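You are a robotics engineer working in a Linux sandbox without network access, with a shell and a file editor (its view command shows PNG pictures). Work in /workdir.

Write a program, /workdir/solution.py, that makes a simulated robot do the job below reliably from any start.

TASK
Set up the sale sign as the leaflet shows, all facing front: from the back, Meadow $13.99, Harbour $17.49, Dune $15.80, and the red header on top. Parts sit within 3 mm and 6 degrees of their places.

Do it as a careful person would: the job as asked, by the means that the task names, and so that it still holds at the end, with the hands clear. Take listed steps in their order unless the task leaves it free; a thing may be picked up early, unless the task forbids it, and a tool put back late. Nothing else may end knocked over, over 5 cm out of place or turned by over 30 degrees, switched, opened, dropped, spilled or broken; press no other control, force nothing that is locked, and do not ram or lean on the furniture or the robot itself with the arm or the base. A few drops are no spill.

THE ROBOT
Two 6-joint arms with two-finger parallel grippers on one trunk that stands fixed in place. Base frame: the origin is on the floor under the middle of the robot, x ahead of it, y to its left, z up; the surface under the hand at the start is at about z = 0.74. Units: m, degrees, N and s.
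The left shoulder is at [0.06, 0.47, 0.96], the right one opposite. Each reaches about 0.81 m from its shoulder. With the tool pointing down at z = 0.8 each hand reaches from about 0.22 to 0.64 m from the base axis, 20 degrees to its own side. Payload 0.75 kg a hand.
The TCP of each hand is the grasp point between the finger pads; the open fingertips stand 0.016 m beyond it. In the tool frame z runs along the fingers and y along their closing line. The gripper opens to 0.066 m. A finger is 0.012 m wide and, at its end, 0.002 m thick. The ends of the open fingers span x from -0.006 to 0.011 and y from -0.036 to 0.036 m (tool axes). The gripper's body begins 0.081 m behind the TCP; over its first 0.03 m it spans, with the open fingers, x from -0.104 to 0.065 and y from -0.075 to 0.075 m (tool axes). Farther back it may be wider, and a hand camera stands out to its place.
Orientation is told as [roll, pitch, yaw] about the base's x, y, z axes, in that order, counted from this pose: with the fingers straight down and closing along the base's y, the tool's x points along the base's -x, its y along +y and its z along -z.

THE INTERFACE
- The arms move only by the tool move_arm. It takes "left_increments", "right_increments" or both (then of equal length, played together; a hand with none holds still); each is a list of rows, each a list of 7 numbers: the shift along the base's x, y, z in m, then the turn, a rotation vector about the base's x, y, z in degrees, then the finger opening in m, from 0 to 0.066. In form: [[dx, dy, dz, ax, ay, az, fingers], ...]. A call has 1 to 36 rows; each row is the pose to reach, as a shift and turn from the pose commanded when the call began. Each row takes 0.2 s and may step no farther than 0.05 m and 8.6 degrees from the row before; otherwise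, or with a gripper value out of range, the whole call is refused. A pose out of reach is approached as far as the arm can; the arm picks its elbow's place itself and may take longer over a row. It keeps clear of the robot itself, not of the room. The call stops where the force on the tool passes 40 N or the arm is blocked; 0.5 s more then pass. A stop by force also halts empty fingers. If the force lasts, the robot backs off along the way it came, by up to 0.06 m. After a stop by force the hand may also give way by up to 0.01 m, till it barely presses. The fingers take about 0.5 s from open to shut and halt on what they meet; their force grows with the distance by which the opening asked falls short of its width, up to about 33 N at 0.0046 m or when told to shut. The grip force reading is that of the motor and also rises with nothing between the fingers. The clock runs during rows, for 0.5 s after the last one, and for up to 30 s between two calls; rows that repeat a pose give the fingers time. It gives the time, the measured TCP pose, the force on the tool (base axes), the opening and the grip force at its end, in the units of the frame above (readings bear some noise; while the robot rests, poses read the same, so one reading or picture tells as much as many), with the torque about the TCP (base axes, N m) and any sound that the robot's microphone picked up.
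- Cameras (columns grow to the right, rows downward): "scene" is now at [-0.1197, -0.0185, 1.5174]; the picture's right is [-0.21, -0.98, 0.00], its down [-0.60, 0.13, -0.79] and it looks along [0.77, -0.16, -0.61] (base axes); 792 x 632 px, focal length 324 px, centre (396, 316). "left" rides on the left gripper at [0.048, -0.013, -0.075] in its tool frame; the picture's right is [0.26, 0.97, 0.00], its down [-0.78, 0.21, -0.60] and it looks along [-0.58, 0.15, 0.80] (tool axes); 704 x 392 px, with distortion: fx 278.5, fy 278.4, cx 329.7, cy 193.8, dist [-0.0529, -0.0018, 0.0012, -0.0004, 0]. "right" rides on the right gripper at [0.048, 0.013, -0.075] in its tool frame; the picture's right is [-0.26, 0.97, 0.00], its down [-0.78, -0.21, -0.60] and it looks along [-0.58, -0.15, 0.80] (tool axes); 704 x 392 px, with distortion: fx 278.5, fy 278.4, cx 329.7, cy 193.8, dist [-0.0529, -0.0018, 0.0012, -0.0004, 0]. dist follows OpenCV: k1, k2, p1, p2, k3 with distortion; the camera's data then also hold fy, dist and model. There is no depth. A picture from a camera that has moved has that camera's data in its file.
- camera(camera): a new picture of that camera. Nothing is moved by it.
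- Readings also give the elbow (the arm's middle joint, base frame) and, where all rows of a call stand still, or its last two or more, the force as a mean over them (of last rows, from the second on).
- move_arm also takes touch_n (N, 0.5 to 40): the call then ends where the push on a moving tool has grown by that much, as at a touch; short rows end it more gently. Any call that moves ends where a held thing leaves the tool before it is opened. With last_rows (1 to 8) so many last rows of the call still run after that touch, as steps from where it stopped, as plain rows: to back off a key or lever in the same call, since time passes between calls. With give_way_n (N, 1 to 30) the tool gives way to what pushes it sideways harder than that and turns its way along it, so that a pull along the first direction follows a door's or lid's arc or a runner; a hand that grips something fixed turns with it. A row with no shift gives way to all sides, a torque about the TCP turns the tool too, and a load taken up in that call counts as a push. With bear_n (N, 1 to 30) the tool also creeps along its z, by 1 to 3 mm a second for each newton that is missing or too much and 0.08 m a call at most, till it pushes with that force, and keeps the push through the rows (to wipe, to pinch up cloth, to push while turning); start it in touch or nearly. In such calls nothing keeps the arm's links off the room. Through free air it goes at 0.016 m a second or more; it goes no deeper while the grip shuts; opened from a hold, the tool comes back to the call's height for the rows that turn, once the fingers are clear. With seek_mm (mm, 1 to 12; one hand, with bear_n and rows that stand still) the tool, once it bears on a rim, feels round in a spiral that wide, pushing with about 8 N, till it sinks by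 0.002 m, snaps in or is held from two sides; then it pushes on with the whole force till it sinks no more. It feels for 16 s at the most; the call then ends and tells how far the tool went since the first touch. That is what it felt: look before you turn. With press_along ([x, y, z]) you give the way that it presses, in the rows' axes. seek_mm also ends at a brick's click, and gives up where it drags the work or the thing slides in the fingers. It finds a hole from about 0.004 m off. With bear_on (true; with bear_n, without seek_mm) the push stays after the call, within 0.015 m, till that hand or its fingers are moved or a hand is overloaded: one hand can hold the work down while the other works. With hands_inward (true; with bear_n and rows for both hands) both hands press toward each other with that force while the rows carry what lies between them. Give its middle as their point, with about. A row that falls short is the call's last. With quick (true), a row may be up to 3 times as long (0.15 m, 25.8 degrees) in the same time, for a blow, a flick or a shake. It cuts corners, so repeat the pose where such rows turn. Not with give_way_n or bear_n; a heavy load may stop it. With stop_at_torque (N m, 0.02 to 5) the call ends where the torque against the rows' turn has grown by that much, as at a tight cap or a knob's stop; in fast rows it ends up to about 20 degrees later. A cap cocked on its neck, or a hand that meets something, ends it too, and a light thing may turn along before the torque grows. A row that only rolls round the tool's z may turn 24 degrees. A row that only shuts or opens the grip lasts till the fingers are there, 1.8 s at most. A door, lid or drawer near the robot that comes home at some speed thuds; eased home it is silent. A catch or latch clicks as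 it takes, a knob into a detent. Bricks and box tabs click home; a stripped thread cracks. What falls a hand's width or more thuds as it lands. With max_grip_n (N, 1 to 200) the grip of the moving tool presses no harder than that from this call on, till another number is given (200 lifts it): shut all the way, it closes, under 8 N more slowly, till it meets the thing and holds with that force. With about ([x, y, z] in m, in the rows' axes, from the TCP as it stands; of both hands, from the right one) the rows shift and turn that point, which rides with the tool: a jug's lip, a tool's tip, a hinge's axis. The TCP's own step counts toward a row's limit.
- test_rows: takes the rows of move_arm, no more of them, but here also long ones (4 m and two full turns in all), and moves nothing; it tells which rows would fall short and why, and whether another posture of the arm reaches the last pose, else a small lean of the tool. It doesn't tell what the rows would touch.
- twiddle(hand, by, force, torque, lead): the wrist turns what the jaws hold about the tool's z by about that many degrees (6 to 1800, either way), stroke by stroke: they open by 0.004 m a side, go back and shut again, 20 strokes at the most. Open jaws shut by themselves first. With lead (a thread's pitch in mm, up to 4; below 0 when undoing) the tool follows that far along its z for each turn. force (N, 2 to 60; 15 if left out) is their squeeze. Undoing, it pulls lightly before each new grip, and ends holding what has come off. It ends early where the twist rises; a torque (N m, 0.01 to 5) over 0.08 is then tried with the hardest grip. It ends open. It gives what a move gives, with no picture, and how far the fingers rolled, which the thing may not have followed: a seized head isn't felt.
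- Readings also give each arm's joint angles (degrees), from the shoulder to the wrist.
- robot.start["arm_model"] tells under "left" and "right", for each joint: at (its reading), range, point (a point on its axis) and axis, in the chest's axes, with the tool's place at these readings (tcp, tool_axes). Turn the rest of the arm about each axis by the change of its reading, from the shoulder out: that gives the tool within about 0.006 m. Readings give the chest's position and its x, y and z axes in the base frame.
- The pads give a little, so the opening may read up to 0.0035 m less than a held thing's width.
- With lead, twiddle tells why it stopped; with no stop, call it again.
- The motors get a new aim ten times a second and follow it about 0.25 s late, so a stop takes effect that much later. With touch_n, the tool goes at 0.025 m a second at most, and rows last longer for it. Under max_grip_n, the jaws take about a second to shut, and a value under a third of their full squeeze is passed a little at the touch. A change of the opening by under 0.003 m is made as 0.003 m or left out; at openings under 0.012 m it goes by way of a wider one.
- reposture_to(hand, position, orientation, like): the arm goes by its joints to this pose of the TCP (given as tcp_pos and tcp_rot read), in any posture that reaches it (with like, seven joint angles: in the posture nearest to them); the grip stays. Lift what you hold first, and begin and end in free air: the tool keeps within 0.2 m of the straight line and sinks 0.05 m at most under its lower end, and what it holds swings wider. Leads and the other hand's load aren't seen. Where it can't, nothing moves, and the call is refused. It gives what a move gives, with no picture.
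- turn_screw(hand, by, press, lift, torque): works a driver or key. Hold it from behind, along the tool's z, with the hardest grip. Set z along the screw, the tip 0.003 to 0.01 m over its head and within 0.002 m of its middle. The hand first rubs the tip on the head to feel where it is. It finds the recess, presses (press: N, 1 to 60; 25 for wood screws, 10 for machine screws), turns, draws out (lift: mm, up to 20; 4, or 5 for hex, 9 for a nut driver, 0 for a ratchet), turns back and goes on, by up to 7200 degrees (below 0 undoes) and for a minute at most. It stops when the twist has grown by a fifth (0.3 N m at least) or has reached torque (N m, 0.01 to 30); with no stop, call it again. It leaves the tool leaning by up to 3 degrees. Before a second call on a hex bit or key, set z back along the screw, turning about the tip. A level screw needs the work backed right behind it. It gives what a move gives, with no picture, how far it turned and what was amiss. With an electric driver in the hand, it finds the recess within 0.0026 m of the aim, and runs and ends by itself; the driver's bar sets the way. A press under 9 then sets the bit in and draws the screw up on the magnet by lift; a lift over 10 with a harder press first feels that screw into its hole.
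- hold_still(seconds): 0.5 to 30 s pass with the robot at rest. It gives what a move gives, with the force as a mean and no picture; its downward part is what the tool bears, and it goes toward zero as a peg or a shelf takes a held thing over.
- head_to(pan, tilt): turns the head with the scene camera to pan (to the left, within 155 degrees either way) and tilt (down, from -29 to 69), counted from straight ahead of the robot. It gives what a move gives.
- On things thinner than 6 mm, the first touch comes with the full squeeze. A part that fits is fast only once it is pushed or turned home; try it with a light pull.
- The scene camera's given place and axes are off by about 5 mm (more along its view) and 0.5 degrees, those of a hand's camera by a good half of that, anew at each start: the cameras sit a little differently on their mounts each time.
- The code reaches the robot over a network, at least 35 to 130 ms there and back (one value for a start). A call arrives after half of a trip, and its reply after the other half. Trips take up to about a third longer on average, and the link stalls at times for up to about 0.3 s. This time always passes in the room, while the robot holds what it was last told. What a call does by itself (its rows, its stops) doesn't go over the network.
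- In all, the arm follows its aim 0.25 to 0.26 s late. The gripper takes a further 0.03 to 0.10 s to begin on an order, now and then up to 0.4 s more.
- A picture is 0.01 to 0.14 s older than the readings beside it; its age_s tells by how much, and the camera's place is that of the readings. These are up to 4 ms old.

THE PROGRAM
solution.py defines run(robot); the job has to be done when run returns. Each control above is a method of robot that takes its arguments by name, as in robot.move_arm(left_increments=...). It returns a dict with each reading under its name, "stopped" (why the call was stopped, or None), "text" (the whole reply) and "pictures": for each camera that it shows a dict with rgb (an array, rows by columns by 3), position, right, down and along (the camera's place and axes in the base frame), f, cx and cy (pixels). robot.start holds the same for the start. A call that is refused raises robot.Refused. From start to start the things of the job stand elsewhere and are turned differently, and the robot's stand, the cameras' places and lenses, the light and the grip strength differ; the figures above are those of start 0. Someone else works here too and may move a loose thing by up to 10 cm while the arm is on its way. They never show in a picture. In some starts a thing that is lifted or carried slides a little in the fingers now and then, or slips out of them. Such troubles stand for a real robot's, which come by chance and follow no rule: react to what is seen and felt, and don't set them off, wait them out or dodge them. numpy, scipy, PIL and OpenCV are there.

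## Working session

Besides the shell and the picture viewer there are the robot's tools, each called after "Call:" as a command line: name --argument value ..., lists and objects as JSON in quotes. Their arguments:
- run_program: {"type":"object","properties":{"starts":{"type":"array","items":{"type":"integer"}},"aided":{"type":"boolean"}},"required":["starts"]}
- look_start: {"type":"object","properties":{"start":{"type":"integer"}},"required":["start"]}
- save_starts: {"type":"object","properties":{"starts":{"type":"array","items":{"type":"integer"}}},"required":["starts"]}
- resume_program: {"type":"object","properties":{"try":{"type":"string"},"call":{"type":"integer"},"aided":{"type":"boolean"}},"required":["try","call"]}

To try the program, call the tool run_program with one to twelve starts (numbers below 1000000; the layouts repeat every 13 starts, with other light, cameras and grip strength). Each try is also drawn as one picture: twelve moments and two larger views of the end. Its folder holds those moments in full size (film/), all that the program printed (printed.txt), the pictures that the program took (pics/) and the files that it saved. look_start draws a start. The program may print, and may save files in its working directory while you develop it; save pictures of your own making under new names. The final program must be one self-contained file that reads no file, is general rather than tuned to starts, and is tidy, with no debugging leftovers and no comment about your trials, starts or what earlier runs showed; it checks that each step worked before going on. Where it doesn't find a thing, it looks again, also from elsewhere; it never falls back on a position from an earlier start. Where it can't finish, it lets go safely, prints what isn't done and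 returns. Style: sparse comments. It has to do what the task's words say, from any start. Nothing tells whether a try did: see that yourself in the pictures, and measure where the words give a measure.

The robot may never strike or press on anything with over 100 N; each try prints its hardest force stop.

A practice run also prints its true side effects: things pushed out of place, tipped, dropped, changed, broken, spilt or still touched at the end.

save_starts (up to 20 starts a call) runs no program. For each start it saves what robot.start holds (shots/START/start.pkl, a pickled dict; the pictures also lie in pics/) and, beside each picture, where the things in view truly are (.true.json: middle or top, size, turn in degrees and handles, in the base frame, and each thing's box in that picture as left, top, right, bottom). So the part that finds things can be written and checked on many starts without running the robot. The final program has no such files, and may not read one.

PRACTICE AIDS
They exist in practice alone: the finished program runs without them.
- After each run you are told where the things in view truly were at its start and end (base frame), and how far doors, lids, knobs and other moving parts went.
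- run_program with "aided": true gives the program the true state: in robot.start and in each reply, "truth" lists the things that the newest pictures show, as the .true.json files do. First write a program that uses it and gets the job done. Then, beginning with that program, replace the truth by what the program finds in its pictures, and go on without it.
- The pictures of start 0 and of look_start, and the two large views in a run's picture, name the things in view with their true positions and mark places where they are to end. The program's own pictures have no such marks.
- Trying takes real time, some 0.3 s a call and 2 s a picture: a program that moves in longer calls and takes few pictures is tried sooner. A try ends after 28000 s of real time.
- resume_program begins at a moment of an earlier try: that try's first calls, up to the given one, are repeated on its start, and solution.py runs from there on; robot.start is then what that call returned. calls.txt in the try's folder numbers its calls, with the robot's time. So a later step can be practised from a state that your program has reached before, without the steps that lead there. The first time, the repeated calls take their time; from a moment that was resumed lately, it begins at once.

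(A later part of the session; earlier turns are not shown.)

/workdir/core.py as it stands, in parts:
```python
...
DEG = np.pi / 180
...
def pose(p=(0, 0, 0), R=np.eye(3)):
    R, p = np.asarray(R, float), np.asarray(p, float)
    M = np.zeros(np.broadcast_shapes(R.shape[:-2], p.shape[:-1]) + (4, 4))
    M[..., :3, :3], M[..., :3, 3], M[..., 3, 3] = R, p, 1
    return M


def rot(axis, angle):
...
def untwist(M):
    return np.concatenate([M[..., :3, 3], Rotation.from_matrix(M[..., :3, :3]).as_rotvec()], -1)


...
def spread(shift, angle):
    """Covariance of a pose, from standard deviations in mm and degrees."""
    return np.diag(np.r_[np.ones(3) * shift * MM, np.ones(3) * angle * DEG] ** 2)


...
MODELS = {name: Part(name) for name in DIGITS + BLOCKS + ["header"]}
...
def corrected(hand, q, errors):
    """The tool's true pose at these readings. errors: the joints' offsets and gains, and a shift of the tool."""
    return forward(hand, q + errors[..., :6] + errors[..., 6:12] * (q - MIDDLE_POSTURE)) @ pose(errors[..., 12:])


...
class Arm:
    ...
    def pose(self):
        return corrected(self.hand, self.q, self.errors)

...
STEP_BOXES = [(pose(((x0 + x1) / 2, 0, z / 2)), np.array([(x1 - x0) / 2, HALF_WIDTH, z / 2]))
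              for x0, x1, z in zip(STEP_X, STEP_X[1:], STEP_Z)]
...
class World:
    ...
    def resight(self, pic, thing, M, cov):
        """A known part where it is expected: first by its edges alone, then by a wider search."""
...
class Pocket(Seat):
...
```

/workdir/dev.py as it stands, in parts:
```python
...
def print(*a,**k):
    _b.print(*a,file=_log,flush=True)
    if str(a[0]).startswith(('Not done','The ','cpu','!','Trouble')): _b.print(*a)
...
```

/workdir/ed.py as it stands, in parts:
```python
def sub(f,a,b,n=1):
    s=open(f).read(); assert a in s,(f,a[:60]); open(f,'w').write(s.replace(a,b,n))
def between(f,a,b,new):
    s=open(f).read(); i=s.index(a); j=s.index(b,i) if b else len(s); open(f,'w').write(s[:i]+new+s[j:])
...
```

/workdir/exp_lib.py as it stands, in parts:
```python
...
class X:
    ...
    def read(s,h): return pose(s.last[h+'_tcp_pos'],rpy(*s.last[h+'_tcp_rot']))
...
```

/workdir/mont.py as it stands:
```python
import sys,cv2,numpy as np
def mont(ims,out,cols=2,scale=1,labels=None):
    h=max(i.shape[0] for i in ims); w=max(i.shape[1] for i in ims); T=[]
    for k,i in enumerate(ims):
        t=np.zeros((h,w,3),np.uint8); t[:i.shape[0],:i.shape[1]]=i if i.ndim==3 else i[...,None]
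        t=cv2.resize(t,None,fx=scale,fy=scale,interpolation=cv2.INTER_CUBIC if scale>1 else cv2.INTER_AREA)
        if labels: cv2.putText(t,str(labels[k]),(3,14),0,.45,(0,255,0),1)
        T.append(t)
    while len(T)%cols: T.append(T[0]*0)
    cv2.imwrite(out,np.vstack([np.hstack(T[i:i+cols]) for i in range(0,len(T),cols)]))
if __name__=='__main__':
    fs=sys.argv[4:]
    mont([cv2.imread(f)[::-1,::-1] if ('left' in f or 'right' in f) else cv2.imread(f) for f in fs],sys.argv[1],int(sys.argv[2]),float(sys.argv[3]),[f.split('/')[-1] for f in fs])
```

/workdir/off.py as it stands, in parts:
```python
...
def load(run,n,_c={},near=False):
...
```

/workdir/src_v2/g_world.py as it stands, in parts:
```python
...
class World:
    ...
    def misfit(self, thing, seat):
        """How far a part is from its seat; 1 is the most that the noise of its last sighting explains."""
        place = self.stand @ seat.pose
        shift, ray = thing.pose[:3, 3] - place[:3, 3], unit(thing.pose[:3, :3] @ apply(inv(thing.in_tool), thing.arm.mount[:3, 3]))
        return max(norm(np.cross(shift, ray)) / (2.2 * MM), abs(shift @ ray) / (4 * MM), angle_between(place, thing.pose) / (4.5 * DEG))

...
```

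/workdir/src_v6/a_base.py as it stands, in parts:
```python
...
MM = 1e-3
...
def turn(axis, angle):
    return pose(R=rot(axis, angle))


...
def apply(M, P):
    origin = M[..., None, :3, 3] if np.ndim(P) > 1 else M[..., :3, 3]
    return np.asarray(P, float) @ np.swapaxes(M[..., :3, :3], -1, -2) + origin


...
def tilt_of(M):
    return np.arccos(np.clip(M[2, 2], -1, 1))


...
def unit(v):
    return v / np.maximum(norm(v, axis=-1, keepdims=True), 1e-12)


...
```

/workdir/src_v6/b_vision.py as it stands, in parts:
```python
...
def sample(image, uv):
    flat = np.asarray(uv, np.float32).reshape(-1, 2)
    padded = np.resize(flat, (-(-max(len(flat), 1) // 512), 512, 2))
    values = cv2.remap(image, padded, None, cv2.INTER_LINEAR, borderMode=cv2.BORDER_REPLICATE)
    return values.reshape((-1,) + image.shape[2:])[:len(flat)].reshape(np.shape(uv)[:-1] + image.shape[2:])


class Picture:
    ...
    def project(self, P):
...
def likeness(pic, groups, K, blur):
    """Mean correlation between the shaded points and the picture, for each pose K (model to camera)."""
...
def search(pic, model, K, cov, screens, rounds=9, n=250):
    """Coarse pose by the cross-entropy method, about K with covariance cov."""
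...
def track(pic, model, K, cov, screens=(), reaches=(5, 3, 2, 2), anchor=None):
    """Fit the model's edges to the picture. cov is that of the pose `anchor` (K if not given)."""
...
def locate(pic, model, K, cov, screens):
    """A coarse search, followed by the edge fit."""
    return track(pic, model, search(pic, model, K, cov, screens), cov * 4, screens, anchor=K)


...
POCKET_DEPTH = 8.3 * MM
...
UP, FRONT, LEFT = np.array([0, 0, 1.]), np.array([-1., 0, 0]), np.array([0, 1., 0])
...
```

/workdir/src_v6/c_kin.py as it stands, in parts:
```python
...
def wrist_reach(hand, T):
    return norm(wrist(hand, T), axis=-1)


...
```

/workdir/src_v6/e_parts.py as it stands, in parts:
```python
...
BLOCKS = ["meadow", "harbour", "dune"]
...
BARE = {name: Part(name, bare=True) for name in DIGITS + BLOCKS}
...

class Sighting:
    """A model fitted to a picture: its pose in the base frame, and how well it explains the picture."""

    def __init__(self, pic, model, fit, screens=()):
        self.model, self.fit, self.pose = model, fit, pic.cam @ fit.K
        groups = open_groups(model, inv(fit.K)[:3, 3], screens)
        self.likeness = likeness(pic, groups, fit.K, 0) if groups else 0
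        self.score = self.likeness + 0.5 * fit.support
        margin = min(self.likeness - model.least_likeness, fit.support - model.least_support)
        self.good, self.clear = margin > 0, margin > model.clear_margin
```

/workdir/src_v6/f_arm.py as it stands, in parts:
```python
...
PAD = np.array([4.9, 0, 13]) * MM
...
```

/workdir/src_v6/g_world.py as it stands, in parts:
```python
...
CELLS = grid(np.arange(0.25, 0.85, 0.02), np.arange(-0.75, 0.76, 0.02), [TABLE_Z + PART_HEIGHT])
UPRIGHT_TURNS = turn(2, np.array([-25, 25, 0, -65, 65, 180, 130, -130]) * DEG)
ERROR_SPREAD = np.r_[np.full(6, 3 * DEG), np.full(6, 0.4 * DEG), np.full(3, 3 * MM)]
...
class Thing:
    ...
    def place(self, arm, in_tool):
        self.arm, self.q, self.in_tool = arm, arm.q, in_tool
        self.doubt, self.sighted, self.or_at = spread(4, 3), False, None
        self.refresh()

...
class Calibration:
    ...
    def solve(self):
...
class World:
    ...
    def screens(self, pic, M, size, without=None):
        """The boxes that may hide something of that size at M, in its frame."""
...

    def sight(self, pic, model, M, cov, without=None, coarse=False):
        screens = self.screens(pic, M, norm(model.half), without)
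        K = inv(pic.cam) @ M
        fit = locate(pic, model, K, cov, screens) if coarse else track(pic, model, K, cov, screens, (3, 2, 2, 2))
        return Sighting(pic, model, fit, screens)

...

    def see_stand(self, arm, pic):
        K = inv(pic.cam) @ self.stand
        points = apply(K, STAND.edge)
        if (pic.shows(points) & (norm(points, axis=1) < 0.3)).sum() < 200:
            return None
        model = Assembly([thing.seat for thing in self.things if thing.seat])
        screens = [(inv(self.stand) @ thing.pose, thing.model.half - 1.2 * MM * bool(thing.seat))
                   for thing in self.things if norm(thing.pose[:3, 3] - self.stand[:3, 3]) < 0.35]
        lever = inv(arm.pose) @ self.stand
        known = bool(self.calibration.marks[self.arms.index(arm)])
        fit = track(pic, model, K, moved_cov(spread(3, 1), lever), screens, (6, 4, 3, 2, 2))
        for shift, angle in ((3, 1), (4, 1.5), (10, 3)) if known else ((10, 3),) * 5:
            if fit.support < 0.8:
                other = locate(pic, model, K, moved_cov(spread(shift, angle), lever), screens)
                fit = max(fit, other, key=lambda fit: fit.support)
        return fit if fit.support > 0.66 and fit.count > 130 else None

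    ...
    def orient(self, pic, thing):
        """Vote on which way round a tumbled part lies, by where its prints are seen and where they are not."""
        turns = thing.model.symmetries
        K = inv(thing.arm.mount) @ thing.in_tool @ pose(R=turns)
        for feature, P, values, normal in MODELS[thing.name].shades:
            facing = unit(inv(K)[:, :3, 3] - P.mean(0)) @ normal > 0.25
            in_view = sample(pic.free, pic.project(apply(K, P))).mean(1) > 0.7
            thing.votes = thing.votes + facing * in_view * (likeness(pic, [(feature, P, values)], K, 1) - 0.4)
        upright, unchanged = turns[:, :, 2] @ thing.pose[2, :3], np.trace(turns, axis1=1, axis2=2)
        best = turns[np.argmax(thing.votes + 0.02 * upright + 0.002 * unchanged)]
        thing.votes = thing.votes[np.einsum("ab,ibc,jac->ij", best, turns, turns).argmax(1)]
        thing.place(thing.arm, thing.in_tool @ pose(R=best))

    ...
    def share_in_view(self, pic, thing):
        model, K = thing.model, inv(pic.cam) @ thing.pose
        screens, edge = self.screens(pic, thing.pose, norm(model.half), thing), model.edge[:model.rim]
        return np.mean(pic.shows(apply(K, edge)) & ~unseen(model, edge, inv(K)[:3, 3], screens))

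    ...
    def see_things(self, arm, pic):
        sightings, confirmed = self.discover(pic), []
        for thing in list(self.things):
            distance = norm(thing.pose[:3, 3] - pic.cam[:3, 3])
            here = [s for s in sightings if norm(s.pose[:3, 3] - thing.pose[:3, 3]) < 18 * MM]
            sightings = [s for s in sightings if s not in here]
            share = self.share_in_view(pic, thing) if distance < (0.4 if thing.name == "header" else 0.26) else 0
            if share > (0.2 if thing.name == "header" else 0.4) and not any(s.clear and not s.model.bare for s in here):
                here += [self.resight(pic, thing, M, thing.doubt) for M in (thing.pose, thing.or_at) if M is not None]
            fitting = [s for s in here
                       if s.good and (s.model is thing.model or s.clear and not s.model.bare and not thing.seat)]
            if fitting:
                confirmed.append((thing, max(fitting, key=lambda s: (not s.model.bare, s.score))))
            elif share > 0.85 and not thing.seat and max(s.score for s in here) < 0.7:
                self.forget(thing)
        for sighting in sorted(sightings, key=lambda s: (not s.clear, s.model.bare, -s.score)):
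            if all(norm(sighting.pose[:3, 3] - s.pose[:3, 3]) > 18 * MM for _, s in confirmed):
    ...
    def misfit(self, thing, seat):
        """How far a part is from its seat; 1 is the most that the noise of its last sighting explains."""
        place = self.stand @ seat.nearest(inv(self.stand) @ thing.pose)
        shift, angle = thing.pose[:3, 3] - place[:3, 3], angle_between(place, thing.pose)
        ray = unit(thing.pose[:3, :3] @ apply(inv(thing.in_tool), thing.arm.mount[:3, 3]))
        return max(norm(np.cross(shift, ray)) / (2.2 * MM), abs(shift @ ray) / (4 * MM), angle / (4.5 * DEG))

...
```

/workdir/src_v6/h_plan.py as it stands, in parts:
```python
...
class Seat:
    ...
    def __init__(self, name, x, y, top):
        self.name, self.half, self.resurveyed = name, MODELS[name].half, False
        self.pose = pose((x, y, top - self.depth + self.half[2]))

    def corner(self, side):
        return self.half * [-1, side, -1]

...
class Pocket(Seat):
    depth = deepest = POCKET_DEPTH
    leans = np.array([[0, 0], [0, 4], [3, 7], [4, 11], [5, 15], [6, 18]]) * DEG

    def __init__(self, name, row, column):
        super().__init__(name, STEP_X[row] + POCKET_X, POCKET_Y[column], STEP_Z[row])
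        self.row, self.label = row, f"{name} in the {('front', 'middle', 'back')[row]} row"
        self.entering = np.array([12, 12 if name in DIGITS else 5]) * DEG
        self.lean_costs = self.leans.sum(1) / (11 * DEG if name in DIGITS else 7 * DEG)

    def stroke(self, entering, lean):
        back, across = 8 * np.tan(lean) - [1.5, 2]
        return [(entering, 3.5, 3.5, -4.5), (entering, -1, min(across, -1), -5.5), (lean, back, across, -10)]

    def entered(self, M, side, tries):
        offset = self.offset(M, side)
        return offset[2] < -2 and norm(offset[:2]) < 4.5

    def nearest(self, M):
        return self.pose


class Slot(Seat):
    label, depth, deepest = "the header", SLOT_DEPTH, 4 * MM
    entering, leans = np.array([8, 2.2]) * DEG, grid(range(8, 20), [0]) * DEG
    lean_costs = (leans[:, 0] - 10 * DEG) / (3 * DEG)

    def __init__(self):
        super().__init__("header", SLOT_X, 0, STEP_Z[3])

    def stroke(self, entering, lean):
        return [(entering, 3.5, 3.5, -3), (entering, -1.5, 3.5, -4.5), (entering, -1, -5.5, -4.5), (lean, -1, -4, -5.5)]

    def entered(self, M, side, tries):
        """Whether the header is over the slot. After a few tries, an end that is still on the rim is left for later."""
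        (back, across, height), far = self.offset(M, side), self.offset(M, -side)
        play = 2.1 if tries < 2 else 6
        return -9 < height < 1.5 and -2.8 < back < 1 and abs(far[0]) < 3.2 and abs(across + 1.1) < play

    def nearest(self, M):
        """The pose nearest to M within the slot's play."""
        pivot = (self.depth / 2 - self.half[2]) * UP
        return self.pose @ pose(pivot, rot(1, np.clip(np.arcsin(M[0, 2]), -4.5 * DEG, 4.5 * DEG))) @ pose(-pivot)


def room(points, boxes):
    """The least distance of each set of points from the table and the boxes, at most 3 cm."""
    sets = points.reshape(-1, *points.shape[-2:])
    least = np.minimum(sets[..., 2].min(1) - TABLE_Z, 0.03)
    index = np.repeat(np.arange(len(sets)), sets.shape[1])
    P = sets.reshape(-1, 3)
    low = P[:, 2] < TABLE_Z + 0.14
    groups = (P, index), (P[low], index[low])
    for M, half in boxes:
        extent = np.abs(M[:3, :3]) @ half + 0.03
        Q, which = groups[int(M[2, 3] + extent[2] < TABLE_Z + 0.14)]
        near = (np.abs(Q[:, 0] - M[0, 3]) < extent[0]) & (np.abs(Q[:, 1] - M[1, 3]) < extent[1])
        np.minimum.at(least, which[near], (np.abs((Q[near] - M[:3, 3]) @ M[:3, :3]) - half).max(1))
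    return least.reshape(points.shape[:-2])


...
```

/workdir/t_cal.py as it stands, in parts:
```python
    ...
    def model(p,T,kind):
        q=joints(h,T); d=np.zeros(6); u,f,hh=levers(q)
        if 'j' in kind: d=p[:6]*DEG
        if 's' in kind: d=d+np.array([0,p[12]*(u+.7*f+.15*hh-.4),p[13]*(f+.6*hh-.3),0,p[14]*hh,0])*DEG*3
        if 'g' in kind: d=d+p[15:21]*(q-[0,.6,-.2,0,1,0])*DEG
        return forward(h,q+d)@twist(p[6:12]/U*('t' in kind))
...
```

View /tmp/m.png

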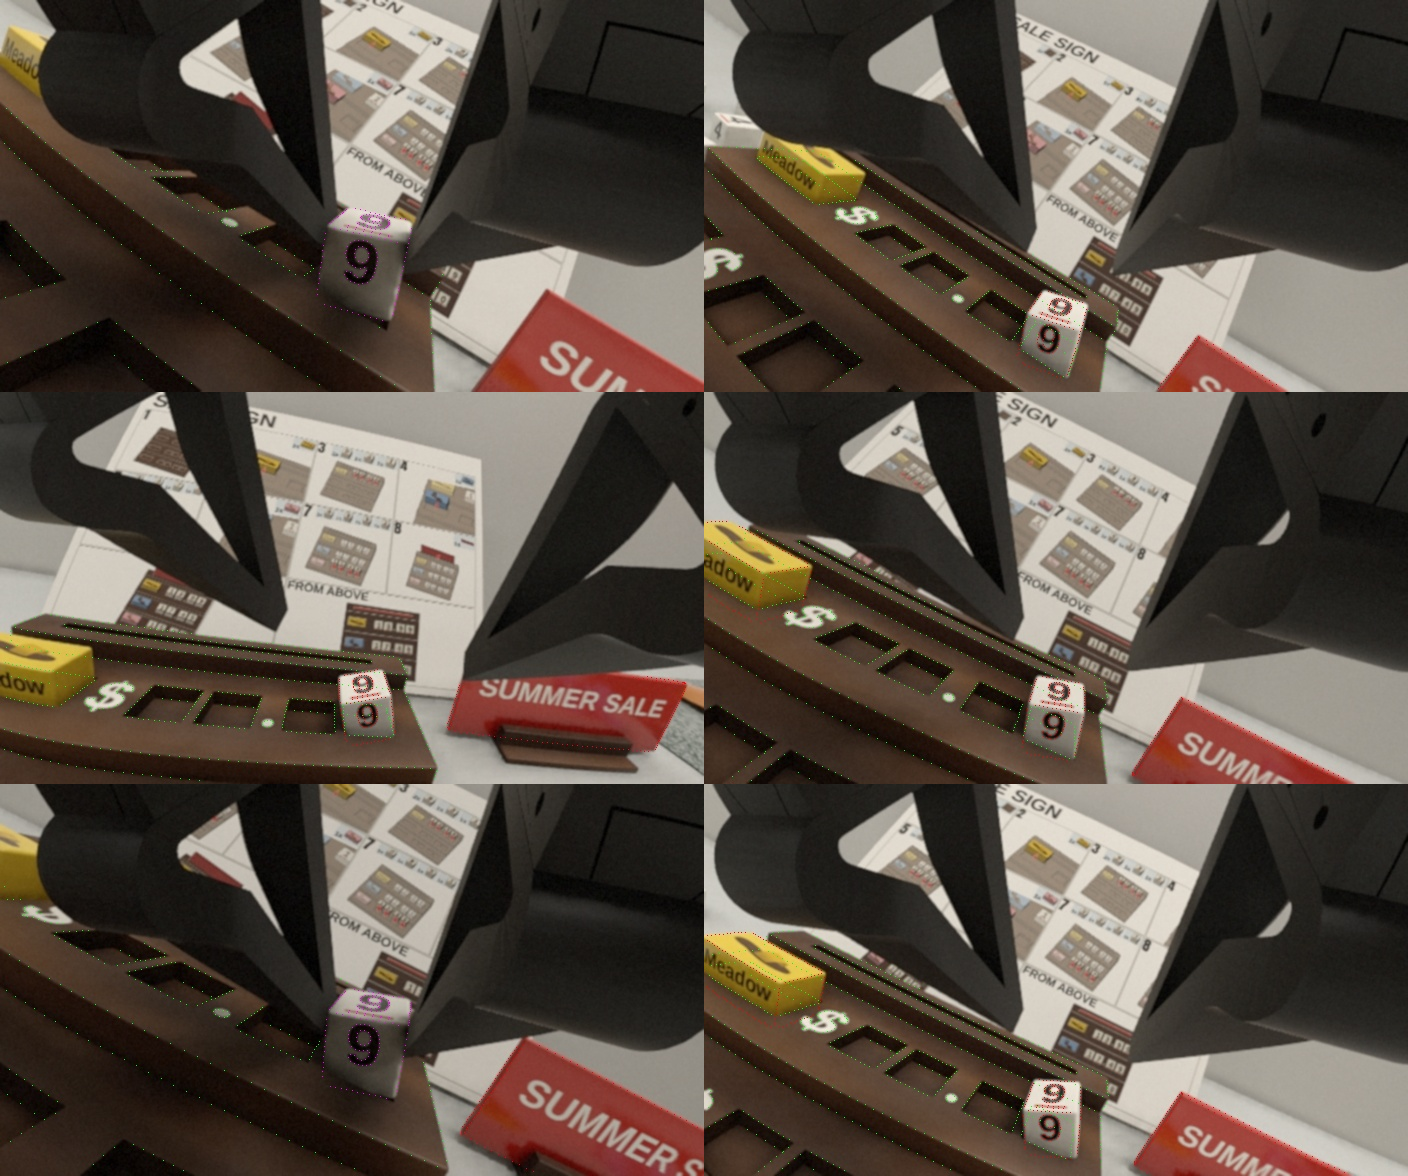

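```bash
cd /workdir; cat t_hh.py | head -30; cat > t_tilt.py <<'E'
from off import *
import core
class A: pass
def world(r,skip):
    w=World([]); w.stand=r['stand']; w.fixtures=list(STEP_BOXES)
    for nm,P in r['things']:
        if norm(P[:3,3]-skip)>.02:
            t=A(); t.pose=P; t.model=MODELS[nm]; t.name=nm; w.things.append(t)
    return w
run='027_start54'; seat=Pocket('9',2,4)
for n,prev in ((28,27),(29,27),(47,46),(48,47),(51,50)):
    pic=load(run,n); r=pic.r; S=r['stand']@seat.pose
    w=world(r,S[:3,3]); t=A(); t.model=MODELS['9']
    p0=load(run,prev).r
    M=min([P for nm,P in p0['things'] if nm=='9'],key=lambda P:norm(P[:3,3]-S[:3,3]))
    if p0['held']: M=corrected(p0['hand'],p0['q'],p0['errors'])@p0['held'][1]
    for lab,G in (('last',M),('seat',S),('tilt',S@pose((0,.002,.003),rot(0,-16*DEG)))):
        for k in range(2):
            s=w.resight(pic,t,G,spread(4,3)); print(n,lab,'%.2f %.2f'%(s.likeness,s.fit.support),s.fit.count,untwist(inv(S)@s.pose)*U,end=' | ')
        print()
E
python3 t_tilt.py
```

```text
from off import *
import sys
class A: pass
class T:
    def place(s,arm,in_tool): s.in_tool=in_tool
def world(r,skip):
    w=World([]); w.stand=r['stand']; w.fixtures=STEP_BOXES
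    for n,M in r['things']:
        t=T(); t.name,t.model,t.pose,t.seat=n,MODELS[n],M,None; w.things.append(t)
    return w
bad={('024_start42','right'),('024_start44','left'),('024_start45','left'),('024_start49','left'),('024_start51','right')}
R=[]
for run in sorted(glob.glob('runs/024_*')+glob.glob('runs/019_*')):
    run=run[5:]; P=pickle.load(open(f'runs/{run}/dev.pkl','rb'))['pics']
    for n,r in enumerate(P):
        if not r['held'] or r['held'][0] not in [k for k,_ in r['things']] or (run,r['hand']) in bad: continue
        name,it=r['held']
        if (name=='header')!=(sys.argv[1]=='h') or (name!='header' and n%4): continue
        prev=P[n-1]['held'][1] if P[n-1]['held'] and P[n-1]['held'][0]==name else it@twist(RNG.normal(size=6)*np.r_[[.002]*3,[.02]*3])
        pic=load(run,n,near=True); w=world(r,None); a=A(); a.mount=r['mount']; a.pose=pic.cam@inv(a.mount)
        a.held=min((t for t in w.things if t.name==name),key=lambda t:norm(t.pose[:3,3]-(a.pose@it)[:3,3])); a.held.in_tool=prev
        s=w.see_held(a,pic); new=a.held.in_tool; d=untwist(inv(it)@new)*U; e=squared(new)@inv(new); lat=norm(apply(e,PAD)-PAD)*1e3; ang=angle_between(e,np.eye(4))/DEG
        if s: R.append((s.likeness,s.fit.support,lat,ang))
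        if not s or norm(d[:3])>2 or norm(d[3:])>2.5 or s.fit.support<.7: print(run,n,name,s and '%.2f %.2f'%(s.likeness,s.fit.support),d.round(1),'lat %.1f ang %.1f'%(lat,ang))
print(len(R),np.percentile(R,[1,10,50,90,99],0))
28 last 0.92 0.97 179 [  1.26   2.27   2.08 -16.5   -2.27  -0.5 ] | 28 last 0.92 0.97 179 [  1.26   2.27   2.09 -16.5   -2.3   -0.52] | 
28 seat 0.92 0.99 161 [  1.25   2.29   2.08 -16.34  -2.24  -0.56] | 28 seat 0.92 0.99 161 [  1.28   2.29   2.06 -16.32  -2.27  -0.57] | 
28 tilt 0.92 0.99 164 [  1.23   2.29   2.09 -16.33  -2.27  -0.55] | 28 tilt 0.92 0.99 164 [  1.23   2.29   2.09 -16.33  -2.27  -0.55] | 
29 last 0.91 0.97 180 [ -0.3    2.31   3.11 -16.2   -1.87  -0.07] | 29 last 0.91 0.97 180 [ -0.27   2.29   3.09 -16.28  -1.91  -0.11] | 
29 seat 0.91 0.99 172 [ -0.28   2.38   3.06 -15.85  -1.81   0.1 ] | 29 seat 0.91 0.99 172 [ -0.32   2.4    3.07 -15.75  -1.79   0.14] | 
29 tilt 0.91 0.99 175 [ -0.31   2.3    3.09 -16.19  -1.77  -0.1 ] | 29 tilt 0.91 0.99 175 [ -0.31   2.3    3.09 -16.19  -1.77  -0.1 ] | 
47 last 0.91 0.98 175 [  1.09   2.28   2.24 -16.36  -2.16  -0.37] | 47 last 0.91 0.98 175 [  1.09   2.28   2.24 -16.36  -2.16  -0.37] | 
47 seat 0.91 0.98 161 [  1.31   2.31   2.12 -16.16  -2.23  -0.45] | 47 seat 0.91 0.98 161 [  1.33   2.31   2.11 -16.18  -2.26  -0.46] | 
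47 tilt 0.91 0.98 164 [  1.27   2.3    2.14 -16.24  -2.21  -0.44] | 47 tilt 0.91 0.98 164 [  1.27   2.3    2.14 -16.24  -2.21  -0.44] | 
48 last 0.92 0.99 174 [  0.37   2.16   2.6  -16.36  -1.85  -0.1 ] | 48 last 0.92 0.99 174 [  0.37   2.16   2.6  -16.36  -1.85  -0.1 ] | 
48 seat 0.92 0.98 172 [  0.38   2.23   2.58 -16.02  -1.85   0.05] | 48 seat 0.92 0.98 172 [  0.38   2.24   2.57 -16.    -1.84   0.07] | 
48 tilt 0.92 0.98 175 [  0.36   2.16   2.61 -16.39  -1.83  -0.11] | 48 tilt 0.92 0.98 175 [  0.36   2.16   2.61 -16.39  -1.83  -0.11] | 
51 last 0.85 0.94 175 [  0.24   1.18   3.35 -26.04  -2.86  -0.74] | 51 last 0.85 0.94 175 [  0.24   1.18   3.35 -26.04  -2.86  -0.74] | 
51 seat 0.58 0.34 161 [ -1.67 -13.48   9.81  -9.98   5.53   0.86] | 51 seat 0.85 0.94 172 [ -1.95   2.08   4.83 -24.09  -1.99   0.75] | 
51 tilt 0.84 0.94 175 [ -2.16   2.05   4.99 -24.39  -1.86   0.69] | 51 tilt 0.84 0.94 175 [ -2.16   2.05   4.99 -24.39  -1.86   0.69] | 
```

```bash
cd /workdir; python3 - <<'E'
from off import *
D=pickle.load(open('runs/027_start54/dev.pkl','rb'))
for n in (47,48,49,50):
    r=D['pics'][n]; T=corrected(r['hand'],r['q'],r['errors']); print(n,T[:3,3]*1e3,r['q']/DEG,'stand',r['stand'][:3,3]*1e3,tilt_of(r['stand'])/DEG)
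E
sed -n '163,176p' runs/027_start54/calls.txt | cut -c1-200
for r in 022 023 024 025 026 027; do python3 sm.py $r 2>/dev/null | grep -o "|[0-9a-z]*@[0-9]* [^|]*d\.V[^|]*" | grep -v "^|H" | cut -c1-90; done
```

```text
47 [586.84  14.79 863.52] [-47.45  54.35 -35.03  47.17  35.51 -91.06] stand [470.97  93.51 739.8 ] 0.08587345792849516
48 [594.82  22.34 860.52] [-43.2   51.84 -30.85  31.27  25.58 -68.82] stand [471.35  93.56 740.07] 0.11101657541757853
49 [620.76  10.07 815.86] [-42.33  65.51 -50.87  21.94  33.58 -59.77] stand [469.25  97.   740.38] 0.02774858015122756
50 [591.48  22.77 870.29] [-43.47  51.63 -34.07  25.29  31.6  -64.03] stand [469.48  97.11 739.88] 0.08024953452584956
163 305.3 s camera
164 307.6 s move_arm
165 309.0 s move_arm
166 310.1 s move_arm
167 311.1 s move_arm
168 312.9 s move_arm
169 313.0 s camera
170 314.8 s move_arm
171 315.6 s reposture_to
172 316.4 s move_arm
173 317.3 s move_arm
174 319.7 s move_arm
175 319.8 s camera
176 324.0 s move_arm
|7m@269 T..s..T..I...d.V.T..I...d. 
|9b@84 T..I...d.V..................T...I!.T!................................T..I..........
|harm@717 T.xIx.xd.V.T.xIx.xd.V.T.xIxxxd.V.T.xIx.xd.V.T.xIx.xd. 
|harm@202 T..I...d.V. 
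```

```bash
cd /workdir; python3 - <<'E'
from off import *
D=pickle.load(open('runs/027_start54/dev.pkl','rb'))
q=D['pics'][49]['q']; err=D['pics'][49]['errors']
i=[k for k,m in enumerate(D['moves']) if np.allclose(m[5],q)][0]
for m in D['moves'][i-3:i+3]:
    h,q0,a0,path,aim,q1,held=m
    print(h,held,'from',corrected(h,q0,err)[:3,3]*1e3,'goal',corrected(h,path[-1],err)[:3,3]*1e3,'got',corrected(h,q1,err)[:3,3]*1e3,'aim',aim[:3,3]*1e3,'dq',(q1-path[-1])/DEG, 'reach %.3f'%wrist_reach(h,corrected(h,path[-1],err)))
E
cat src/c_kin.py | sed -n 1,70p
```

```text
left None from [594.89  22.5  860.52] goal [611.6   15.04 835.13] got [610.73  14.09 836.14] aim [618.06  17.89 844.56] dq [-0.   -0.34  0.66  0.03 -0.8  -0.21] reach 0.571
left None from [610.73  14.09 836.14] goal [625.42   8.57 812.78] got [625.2    7.28 813.75] aim [631.9   11.14 822.81] dq [-0.05 -0.11  0.19  0.12 -0.46 -0.39] reach 0.585
left None from [625.2    7.28 813.75] goal [625.42   8.57 812.78] got [625.71   8.45 812.75] aim [632.06  12.37 821.81] dq [ 0.04  0.31 -0.81 -0.97  0.72  1.14] reach 0.585
left 9 from [625.95   8.6  812.8 ] goal [625.95   8.6  852.8 ] got [620.76  10.07 815.86] aim [634.92   9.   897.54] dq [-0.17  3.15 -0.28  0.06 -0.39 -1.27] reach 0.588
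left None from [620.59   9.55 820.77] goal [591.13  22.8  872.1 ] got [591.34  22.77 870.27] aim [594.54  22.59 906.35] dq [-0.01  0.24 -0.13  0.17  0.01 -0.18] reach 0.560
left None from [591.34  22.77 870.27] goal [500.44  39.61 899.83] got [500.05  38.44 899.45] aim [501.81  33.83 935.56] dq [-0.08  0.2  -0.32 -0.07  0.15 -0.4 ] reach 0.570


# ---------------------------------------------------------------- the arms' geometry

SHOULDER = {"left": np.array([0.06, 0.47, 0.96]), "right": np.array([0.06, -0.47, 0.96])}
UPPER, FOREARM, HAND = np.array([0.05955, 0, 0.3]), 0.3, 0.1998
JOINT_AXES = (2, 1, 1, 0, 1, 0)
DOWN = np.diag([-1., 1, -1])


def chain(hand, q):
    """The frames of the six joints, and the tool's pose."""
    links = (SHOULDER[hand], (0, 0, 0), UPPER, (FOREARM, 0, 0), (0, 0, 0), (0, 0, 0))
    frames, M = [], np.eye(4)
    for j, (axis, link) in enumerate(zip(JOINT_AXES, links)):
        M = M @ pose(link, rot(axis, q[..., j]))
        frames.append(M)
    return frames, M @ pose((HAND, 0, 0), rot(1, np.pi / 2))


def forward(hand, q):
    return chain(hand, q)[1]


def wrist(hand, T):
    return T[..., :3, 3] - T[..., :3, 2] * HAND - SHOULDER[hand]


def wrist_reach(hand, T):
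    return norm(wrist(hand, T), axis=-1)


def wrist_radius(hand, T):
    return norm(wrist(hand, T)[..., :2], axis=-1)


def joints(hand, T):
    w = wrist(hand, T)
    upper, kink = norm(UPPER), np.arctan2(UPPER[0], UPPER[2])
    bend = np.arccos(np.clip(((w * w).sum(-1) - upper ** 2 - FOREARM ** 2) / (2 * upper * FOREARM), -1, 1))
    waist = np.arctan2(w[..., 1], w[..., 0])
    shoulder = (np.arctan2(np.hypot(w[..., 0], w[..., 1]), w[..., 2]) - kink
                - np.arctan2(FOREARM * np.sin(bend), upper + FOREARM * np.cos(bend)))
    elbow = bend + kink - np.pi / 2
    M = np.swapaxes(rot(2, waist) @ rot(1, shoulder + elbow), -1, -2) @ T[..., :3, :3] @ rot(1, -np.pi / 2)
    return np.stack([waist, shoulder, elbow, np.arctan2(M[..., 1, 0], -M[..., 2, 0]),
                     np.arccos(np.clip(M[..., 0, 0], -1, 1)), np.arctan2(M[..., 0, 1], M[..., 0, 2])], -1)


def dead_band(q):
    """Where each joint rests against its aim after it has turned forwards, and backwards."""
    upper = UPPER[0] * np.cos(q[1]) + UPPER[2] * np.sin(q[1])
    fore = FOREARM * np.cos(q[1] + q[2])
    hand = HAND * (np.cos(q[1] + q[2]) * np.cos(q[4]) - np.sin(q[1] + q[2]) * np.sin(q[4]) * np.cos(q[3]))
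    forwards = [-0.15, -0.15 + 2.27 * upper - 0.4 * hand, -0.64 + 1.7 * fore + 1.76 * hand,
                -0.15, -0.14 + 0.4 * hand, -0.12]
    backwards = [0.15, 0.42 + 5 * upper + 3.93 * fore + 0.9 * hand, -0.12 + 2.82 * fore + 1.77 * hand,
                 0.15, 0.27 + 1.15 * hand, 0.12]
    return np.array(forwards) * DEG, np.array(backwards) * DEG


def between(A, B, step, angle=6 * DEG):
    """Poses along the straight line from A to B, without A."""
    shift, spin = B[:3, 3] - A[:3, 3], Rotation.from_matrix(B[:3, :3] @ A[:3, :3].T).as_rotvec()
    n = max(1, int(np.ceil(max(norm(shift) / step, norm(spin) / angle))))
    t = np.arange(1, n + 1)[:, None] / n
    return pose(A[:3, 3] + t * shift, Rotation.from_rotvec(t * spin).as_matrix() @ A[:3, :3])
```

```bash
cd /workdir; grep -n -B1 -A3 "^L11[3-9] " runs/027_start53/log.txt | cut -c1-120 | awk '!s[$0]++' | head -24; cat > t_low.py <<'E'
from off import *
import sys
exec(open('t_tilt.py').read().split("run='")[0])
for run in sys.argv[1:]:
    L=open(f'runs/{run}/log.txt').read().split('\n')
    for i,l in enumerate(L):
        if 'is not where it was' in l and L[i-1].startswith('L'):
            name=l.split()[2]; n=int(L[i-1].split()[0][1:]); pic=load(run,n); r=pic.r; p0=load(run,n-1).r
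            T=corrected(r['hand'],r['q'],r['errors']); tgt=apply(T,PAD+[0,0,.055])
            c=[P for nm,P in p0['things'] if nm==name]
            if not c: continue
            M=min(c,key=lambda P:norm(P[:3,3]-tgt)); w=world(r,M[:3,3]); t=A(); t.model=MODELS[name]; t.pose=M; t.name=name
            eye=inv(inv(pic.cam)@M)[:3,3]; s=w.resight(pic,t,M,spread(4,3))
            print(run,n,name,'facing',[round(unit(eye-P.mean(0))@nm,2) for _,P,_,nm in t.model.shades],'share %.2f'%w.share_in_view(pic,t),'%.2f %.2f'%(s.likeness,s.fit.support),s.fit.count,(untwist(inv(M)@s.pose)*U).round(0))
E
python3 t_low.py $(ls runs | grep -E "^02[47]_")
```

```text
172-L112 c406 r S0.89/853 H1 0.92/0.90 G[0.2 0.1 1.4] y90.2 r0.6 t5.6 gap24.8 [] off[ -0.3  -1.3  18.2  12.3 -11.7  -1.2
173:L113 c409 r S0.85/429 H1 0.92/0.85 G[0.4 0.3 1.2] y90.3 r0.2 t6.2 gap24.8 [] off[-0.5 -0.9  1.5 -0.7  0.2 -0.1]
174-  -- drop_in c410
175:L114 c413 r S0.93/1186 [1 7 1 1 3] off[ 0.  -0.3  1.6  1.6 -0.6 -0.3]
176-===== 5 in the front row c413
177-  -- reach c413
178:L115 c417 l [har]
179-Trouble: the 5 is not where it was, or can't be reached.
180:L116 c419 l S0.86/876 [2 har 3 8 5]
181-  -- reach c419
182:L117 c421 l [har]
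183-Trouble: the 5 is not where it was, or can't be reached.
184:L118 c423 l [mea 5]
185-  -- reach c423
186:L119 c425 l [har]
187-Trouble: the 5 is not where it was, or can't be reached.
188-L120 c427 l [1 8 5]
189-  -- reach c427
024_start44 12 meadow facing [np.float64(0.7), np.float64(0.63)] share 1.00 0.15 0.27 124 [-7. -9. -3.  2. -1. -4.]
024_start44 138 8 facing [np.float64(0.73), np.float64(-0.69)] share 1.00 0.05 0.08 142 [-4. -1. -0. -1. -1. -0.]
024_start45 33 9 facing [np.float64(0.76), np.float64(0.56)] share 1.00 0.17 0.18 189 [7. 4. 5. 0. 8. 0.]
024_start50 42 9 facing [np.float64(0.77), np.float64(0.55)] share 1.00 0.10 0.16 189 [ 1. 12.  0. -5.  2. -2.]
024_start50 165 meadow facing [np.float64(0.29), np.float64(0.93)] share 0.40 0.68 0.86 69 [ 0. -1. -1. -2. -1.  0.]
024_start50 183 meadow facing [np.float64(0.38), np.float64(0.88)] share 0.40 0.87 1.00 69 [-1. -1. -0. -0. -1.  0.]
024_start51 94 9 facing [np.float64(0.95), np.float64(0.2)] share 1.00 0.03 0.03 189 [ 8. -3.  3. -1.  2.  1.]
027_start52 67 7 facing [np.float64(0.87), np.float64(-0.01)] share 1.00 0.13 0.01 126 [11. -6. -1.  1.  1. -0.]
027_start53 115 5 facing [np.float64(0.32), np.float64(0.14)] share 1.00 0.09 0.47 140 [-2.  4.  2.  6. -2.  4.]
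027_start53 117 5 facing [np.float64(0.32), np.float64(0.14)] share 1.00 0.19 0.23 212 [ 4.  4. -0. -4.  2. -7.]
027_start53 119 5 facing [np.float64(0.33), np.float64(0.14)] share 1.00 0.19 0.24 212 [ 4.  5. -1. -4.  2. -8.]
027_start53 121 5 facing [np.float64(0.33), np.float64(0.14)] share 1.00 0.18 0.22 212 [ 4.  8.  0. -3.  2. -8.]
027_start53 123 5 facing [np.float64(0.32), np.float64(0.14)] share 1.00 0.20 0.23 212 [ 3.  5. -0. -4.  3. -4.]
027_start54 250 harbour facing [np.float64(0.88), np.float64(0.37)] share 0.56 0.49 1.00 92 [-1. -0.  1.  0. -2.  0.]
027_start55 50 9 facing [np.float64(0.8), np.float64(0.49)] share 1.00 -0.01 0.00 189 [-8.  2. -4. -0. -1.  0.]
027_start56 32 3 facing [np.float64(0.69), np.float64(0.64)] share 1.00 0.19 0.05 176 [-16. -11.  -9.  -1.  -0.   4.]
027_start58 144 8 facing [np.float64(0.45), np.float64(0.84)] share 1.00 0.02 0.07 193 [ 0.  9.  4. -0. -1. -3.]
027_start59 24 3 facing [np.float64(0.87), np.float64(-0.01)] share 1.00 -0.02 0.11 136 [ 0.  0. -0.  1. -1. -1.]
027_start61 31 3 facing [np.float64(0.81), np.float64(0.48)] share 1.00 0.05 0.23 181 [-9.  2. -5.  1. -1. -1.]
027_start61 74 7 facing [np.float64(0.59), np.float64(0.74)] share 0.71 0.39 0.36 152 [11. -1.  2. -1.  2.  6.]
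```

```bash
cd /workdir; python3 - <<'E'
from off import *
run='027_start53'; ims=[]
for n in (115,125):
    pic=load(run,n); r=pic.r; p0=load(run,n-1).r; print(r['q']/DEG, r['errors'][:12]/DEG)
    im=np.ascontiguousarray(pic.raw[...,::-1]).copy()
    for nm,M in p0['things']:
        K=inv(pic.cam)@M
        if norm(K[:3,3])<.3 and K[2,3]>0:
            for u in pic.project(apply(K,MODELS[nm].edge[:MODELS[nm].rim])): cv2.circle(im,(int(u[0]),int(u[1])),1,(0,0,255),-1)
    ims.append(im[::-1,::-1])
cv2.imwrite('/tmp/m.png',np.hstack(ims))
E
sed -n '190,215p' runs/027_start53/log.txt | cut -c1-130
```

```text
[-20.55  55.47 -25.45 -68.    30.79  95.13] [ 0.29  0.29 -0.93 -0.19  2.06 -5.54  0.14  0.23  0.22 -0.11  0.44  0.13]
[-20.53  54.99 -24.53 -68.23  31.44  95.82] [ 0.34  0.24 -0.57 -0.19  1.78 -5.45  0.07  0.23  0.21 -0.45  0.72  0.07]
L121 c429 l [har]
Trouble: the 5 is not where it was, or can't be reached.
L122 c431 l [mea 5]
  -- reach c431
L123 c433 l [har]
Trouble: the 5 is not where it was, or can't be reached.
L124 c435 l [1 8 5]
  -- reach c435
L125 c437 l S0.72/479 [har 8 5]
L126 c442 l S0.79/433 H5 0.64/0.89 G[-0.3  9.6  4.2] y-89.7 r1.1 t53.6 gap25.0 [mea har 8]
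  -- set_down c442
L127 c444 l H5 0.56/0.97 G[0.2 7.8 3.5] y-90.4 r0.2 t53.3 gap25.0 []
L128 c449 l S0.83/463 [5]
  -- reach c449
L129 c453 r S0.93/220 [2 5]
L130 c458 r H5 0.89/0.81 G[0.1 0.3 1.4] y90.0 r0.9 t-1.1 gap24.8 []
  -- insert c458
L131 c460 r S0.95/1126 H5 0.93/0.95 G[0.3 0.6 0.8] y89.9 r0.8 t-1.4 gap24.8 [] off[  1.7  -1.9  38.3  12.3 -12.3  -0.8]
L132 c462 r S0.95/949 H5 0.93/0.96 G[0.3 0.5 0.8] y89.9 r0.8 t-1.4 gap24.8 [] off[  0.8  -1.3  19.3  11.8 -12.1  -1.1]
L133 c465 r S0.89/594 H5 0.90/0.95 G[0.3 0.5 0.9] y89.9 r0.4 t-1.6 gap24.8 [] off[-1.  -0.6  0.8  0.2  0.2  0.1]
  -- drop_in c466
L134 c469 r S0.94/1354 [1 7 dun 4 3 5] off[ 0.   0.4  0.8  1.7 -1.2 -0.7]
===== 8 in the front row c469
  -- reach c469
L135 c473 l S0.79/632 [har 8]
L136 c480 l S0.86/322 H8 0.79/0.78 G[-7.  -0.1  3.5] y0.8 r-0.3 t41.0 gap24.8 []
```

View /tmp/m.png

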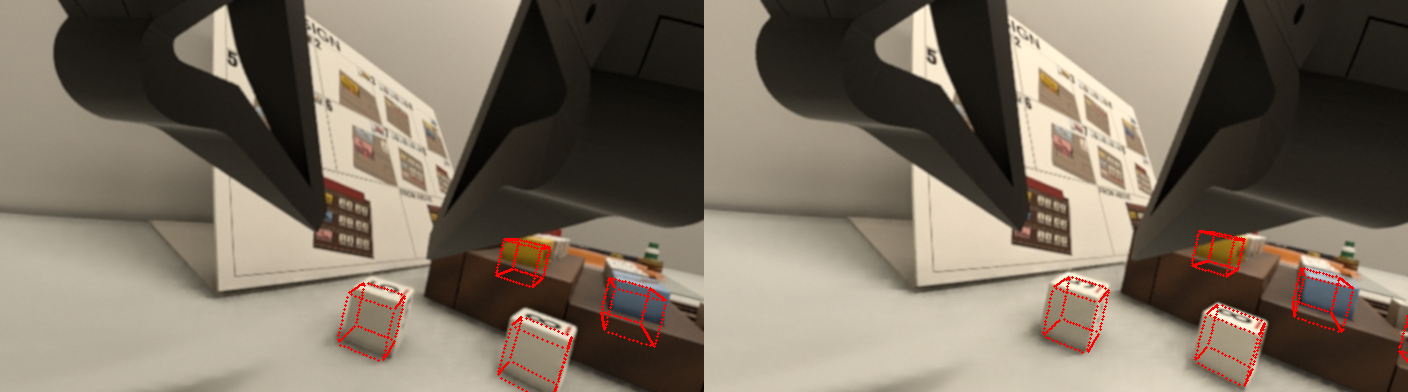

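```bash
cd /workdir; sed -n 260,285p src/b_vision.py; cat > t_low2.py <<'E'
from off import *
exec(open('t_tilt.py').read().split("run='")[0])
run='027_start53'
for n in (115,117,119,121,123,125):
    pic=load(run,n); r=pic.r; p0=load(run,n-1).r
    M=[P for nm,P in p0['things'] if nm=='5'][0]; w=world(r,M[:3,3]); m=MODELS['5']; cov=spread(4,3); K=inv(pic.cam)@M; sc=w.screens(pic,M,norm(m.half))
    def show(lab,fit):
        s=Sighting(pic,m,fit,sc); print(lab,'%.2f %.2f'%(s.likeness,fit.support),end=' | ')
    show('wide',track(pic,m,K,cov,sc,(8,5,3,2,2)))
    for k in range(3):
        f=locate(pic,BARE['5'],K,cov,sc); show('bare',track(pic,m,f.K,cov,sc,(3,2,2,2)))
    f=track(pic,BARE['5'],K,cov,sc,(8,5,3,2,2)); show('bw',track(pic,m,f.K,cov,sc,(3,2,2,2)))
    for k in range(2): show('loc',locate(pic,m,K,cov,sc))
    print()
E
python3 t_low2.py
```

```text
def locate(pic, model, K, cov, screens):
    """A coarse search, followed by the edge fit."""
    return track(pic, model, search(pic, model, K, cov, screens), cov * 4, screens, anchor=K)


# ---------------------------------------------------------------- the stand

# The stand's frame: origin under the middle of its front edge, x to the back, y to the left.
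HALF_WIDTH = 0.125
STEP_X = np.array([0, 65.9, 131.8, 197.8, 224]) * MM
STEP_Z = np.array([21.7, 33.8, 45.8, 57.6]) * MM
FOOT_Z = 2.6 * MM
POCKET_X = 33.2 * MM
POCKET_Y = np.array([84.5, 12.1, -20.0, -62.1, -94.2]) * MM
POCKET_HALF = np.array([[13.5, 28.5]] + [[13.5, 13.5]] * 4) * MM
POCKET_DEPTH = 8.3 * MM
SLOT_X = 212.1 * MM
SLOT_DEPTH = 13.6 * MM
SLOT_HALF = np.array([3.5, 101.0]) * MM
DOLLAR = ("46.5,40.4 44.8,41.3 44,44 42.5,46.9 39.4,48.3 36.7,48 33.8,45.6 32.2,41.4 26.9,41.2 27.6,43.8 "
          "30,45 29.2,48.8 26.2,47.8 23.7,44.6 22.9,41.3 20.5,41.1 20.6,39.6 23.1,39.4 23.8,35.7 25,33.6 "
          "28.1,32 31,32.2 33.4,33.5 34.6,35.2 36,39.3 40.7,39.4 40.5,38.1 38.1,36.3 38.8,32.8 42.1,34 "
          "43.4,35.5 44.5,39.2")
UP, FRONT, LEFT = np.array([0, 0, 1.]), np.array([-1., 0, 0]), np.array([0, 1., 0])
wide 0.19 0.49 | bare 0.74 0.69 | bare 0.75 0.71 | bare 0.75 0.71 | bw 0.09 0.49 | loc 0.18 0.20 | loc 0.17 0.22 | 
wide -0.06 0.26 | bare 0.80 0.72 | bare 0.81 0.63 | bare 0.80 0.66 | bw -0.12 0.31 | loc 0.20 0.19 | loc 0.20 0.21 | 
wide 0.18 0.45 | bare 0.82 0.70 | bare 0.82 0.71 | bare 0.35 0.53 | bw -0.28 0.24 | loc 0.19 0.23 | loc 0.19 0.24 | 
wide 0.36 0.47 | bare 0.81 0.69 | bare 0.81 0.71 | bare 0.81 0.72 | bw -0.42 0.28 | loc 0.18 0.20 | loc 0.18 0.22 | 
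wide -0.13 0.35 | bare 0.01 0.44 | bare 0.67 0.63 | bare 0.79 0.75 | bw -0.12 0.31 | loc 0.20 0.22 | loc 0.19 0.22 | 
wide 0.65 0.72 | bare 0.78 0.73 | bare 0.70 0.66 | bare 0.70 0.68 | bw 0.81 0.78 | loc 0.18 0.22 | loc 0.64 0.74 | 
```

```bash
cd /workdir; cat ed.py | head -20; python3 - <<'E'
from ed import *
# vision: outline-led search
sub(B,'''def locate(pic, model, K, cov, screens):
    """A coarse search, followed by the edge fit."""
    return track(pic, model, search(pic, model, K, cov, screens), cov * 4, screens, anchor=K)''',
'''def locate(pic, model, K, cov, screens, outline=None):
    """A coarse search, followed by the edge fit. It may be led by a model of the outline alone."""
    rough = locate(pic, outline, K, cov, screens).K if outline else search(pic, model, K, cov, screens)
    return track(pic, model, rough, cov * 4, screens, anchor=K)''')
sub(E,'''class Sighting:''','''def print_evidence(pic, name, K):
    """For each pose, how well a part's prints are seen where they should be; below zero if they are not."""
    total = 0
    for feature, P, values, normal in MODELS[name].shades:
        facing = unit(inv(K)[:, :3, 3] - P.mean(0)) @ normal > 0.25
        in_view = sample(pic.free, pic.project(apply(K, P))).mean(1) > 0.7
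        total = total + facing * in_view * (likeness(pic, [(feature, P, values)], K, 1) - 0.4)
    return total


class Sighting:''')
between(W,'    def sight(','    def see_stand(','''    def sight(self, pic, model, M, cov, without=None, coarse=False, outline=None):
        screens, K, reaches = self.screens(pic, M, norm(model.half), without), inv(pic.cam) @ M, (3, 2, 2, 2)
        fit = locate(pic, model, K, cov, screens, outline) if coarse else track(pic, model, K, cov, screens, reaches)
        if model.name in BLOCKS and not model.bare:
            ahead, reverse = print_evidence(pic, model.name, fit.K @ HALF_TURNS)
            if reverse > max(ahead, 0) + 0.25:
                fit = track(pic, model, fit.K @ HALF_TURNS[1], cov, screens, reaches)
        return Sighting(pic, model, fit, screens)

    def resight(self, pic, thing, M, cov):
        """A known part where it is expected: first by its edges alone, then by a wider search."""
        def merit(sighting):
            x = untwist(inv(M) @ sighting.pose)
            return sighting.score - min(0.002 * x @ np.linalg.solve(cov, x), 0.15)

        best = self.sight(pic, thing.model, M, cov, thing)
        for outline in (None, None, BARE.get(thing.name)):
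            if not (best.good if outline else best.clear):
                best = max(best, self.sight(pic, thing.model, M, cov, thing, True, outline), key=merit)
        return best

''')
sub(W,'''UPRIGHT_TURNS =''','''HALF_TURNS = turn(2, np.array([0, np.pi]))
UPRIGHT_TURNS =''')
between(W,'''        K = inv(thing.arm.mount) @ thing.in_tool @ pose(R=turns)''','''        upright, unchanged''','''        K = inv(thing.arm.mount) @ thing.in_tool @ pose(R=turns)
        thing.votes = thing.votes + print_evidence(pic, thing.name, K)
''')
sub(W,'spread(4, 3), False, None','spread(4, 3), False, []')
sub(W,'''            if share > (0.2 if thing.name == "header" else 0.4) and not any(s.clear and not s.model.bare for s in here):
                here += [self.resight(pic, thing, M, thing.doubt) for M in (thing.pose, thing.or_at) if M is not None]''',
'''            found = any(s.clear and s.model is MODELS[thing.name] for s in here)
            if share > (0.2 if thing.name == "header" else 0.33) and not found:
                here += [self.resight(pic, thing, M, thing.doubt) for M in (thing.pose, *thing.or_at)]''')
sub(W,'place = self.stand @ seat.nearest(inv(self.stand) @ thing.pose)','place = self.stand @ seat.pose')
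sub(W,'angle / (4.5 * DEG))','angle / seat.slack)')
sub(P,'''        self.pose = pose((x, y, top - self.depth + self.half[2]))
''','''        self.pose = pose((x, y, top - self.depth + self.half[2]))
        pivot = (self.depth / 2 - self.half[2]) * UP
        self.rests = self.pose @ pose(pivot, rot(1, self.resting_leans)) @ pose(-pivot)
''')
sub(P,'''    depth = deepest = POCKET_DEPTH
''','''    depth = deepest = POCKET_DEPTH
    slack, resting_leans = 4.5 * DEG, np.zeros(1)
''')
sub(P,'''
    def nearest(self, M):
        return self.pose
''','')
between(P,'''
    def nearest(self, M):
        """The pose nearest''','''

def room(''','')
sub(P,'''SLOT_DEPTH, 4 * MM
''','''SLOT_DEPTH, 4 * MM
    slack, resting_leans = 2.5 * DEG, np.array([-4.5, 0, 4]) * DEG
''')
E
grep -n "def between" -A6 ed.py; sed -n '/^class Slot/,/^def room/p' src/h_plan.py
```

```text
def sub(f,a,b,n=1):
    s=open(f).read(); assert a in s,(f,a[:60]); open(f,'w').write(s.replace(a,b,n))
def between(f,a,b,new):
    s=open(f).read(); i=s.index(a); j=s.index(b,i) if b else len(s); open(f,'w').write(s[:i]+new+s[j:])
A,B,C,D,E,F,W,P,J=['src/'+n+'.py' for n in 'a_base b_vision c_kin d_prints e_parts f_arm g_world h_plan i_job'.split()]
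3:def between(f,a,b,new):
4-    s=open(f).read(); i=s.index(a); j=s.index(b,i) if b else len(s); open(f,'w').write(s[:i]+new+s[j:])
5-A,B,C,D,E,F,W,P,J=['src/'+n+'.py' for n in 'a_base b_vision c_kin d_prints e_parts f_arm g_world h_plan i_job'.split()]
class Slot(Seat):
    label, depth, deepest = "the header", SLOT_DEPTH, 4 * MM
    slack, resting_leans = 2.5 * DEG, np.array([-4.5, 0, 4]) * DEG
    entering, leans = np.array([8, 2.2]) * DEG, grid(range(8, 20), [0]) * DEG
    lean_costs = (leans[:, 0] - 10 * DEG) / (3 * DEG)

    def __init__(self):
        super().__init__("header", SLOT_X, 0, STEP_Z[3])

    def stroke(self, entering, lean):
        return [(entering, 3.5, 3.5, -3), (entering, -1.5, 3.5, -4.5), (entering, -1, -5.5, -4.5), (lean, -1, -4, -5.5)]

    def entered(self, M, side, tries):
        """Whether the header is over the slot. After a few tries, an end that is still on the rim is left for later."""
        (back, across, height), far = self.offset(M, side), self.offset(M, -side)
        play = 2.1 if tries < 2 else 6
        return -9 < height < 1.5 and -2.8 < back < 1 and abs(far[0]) < 3.2 and abs(across + 1.1) < play


def room(points, boxes):
```

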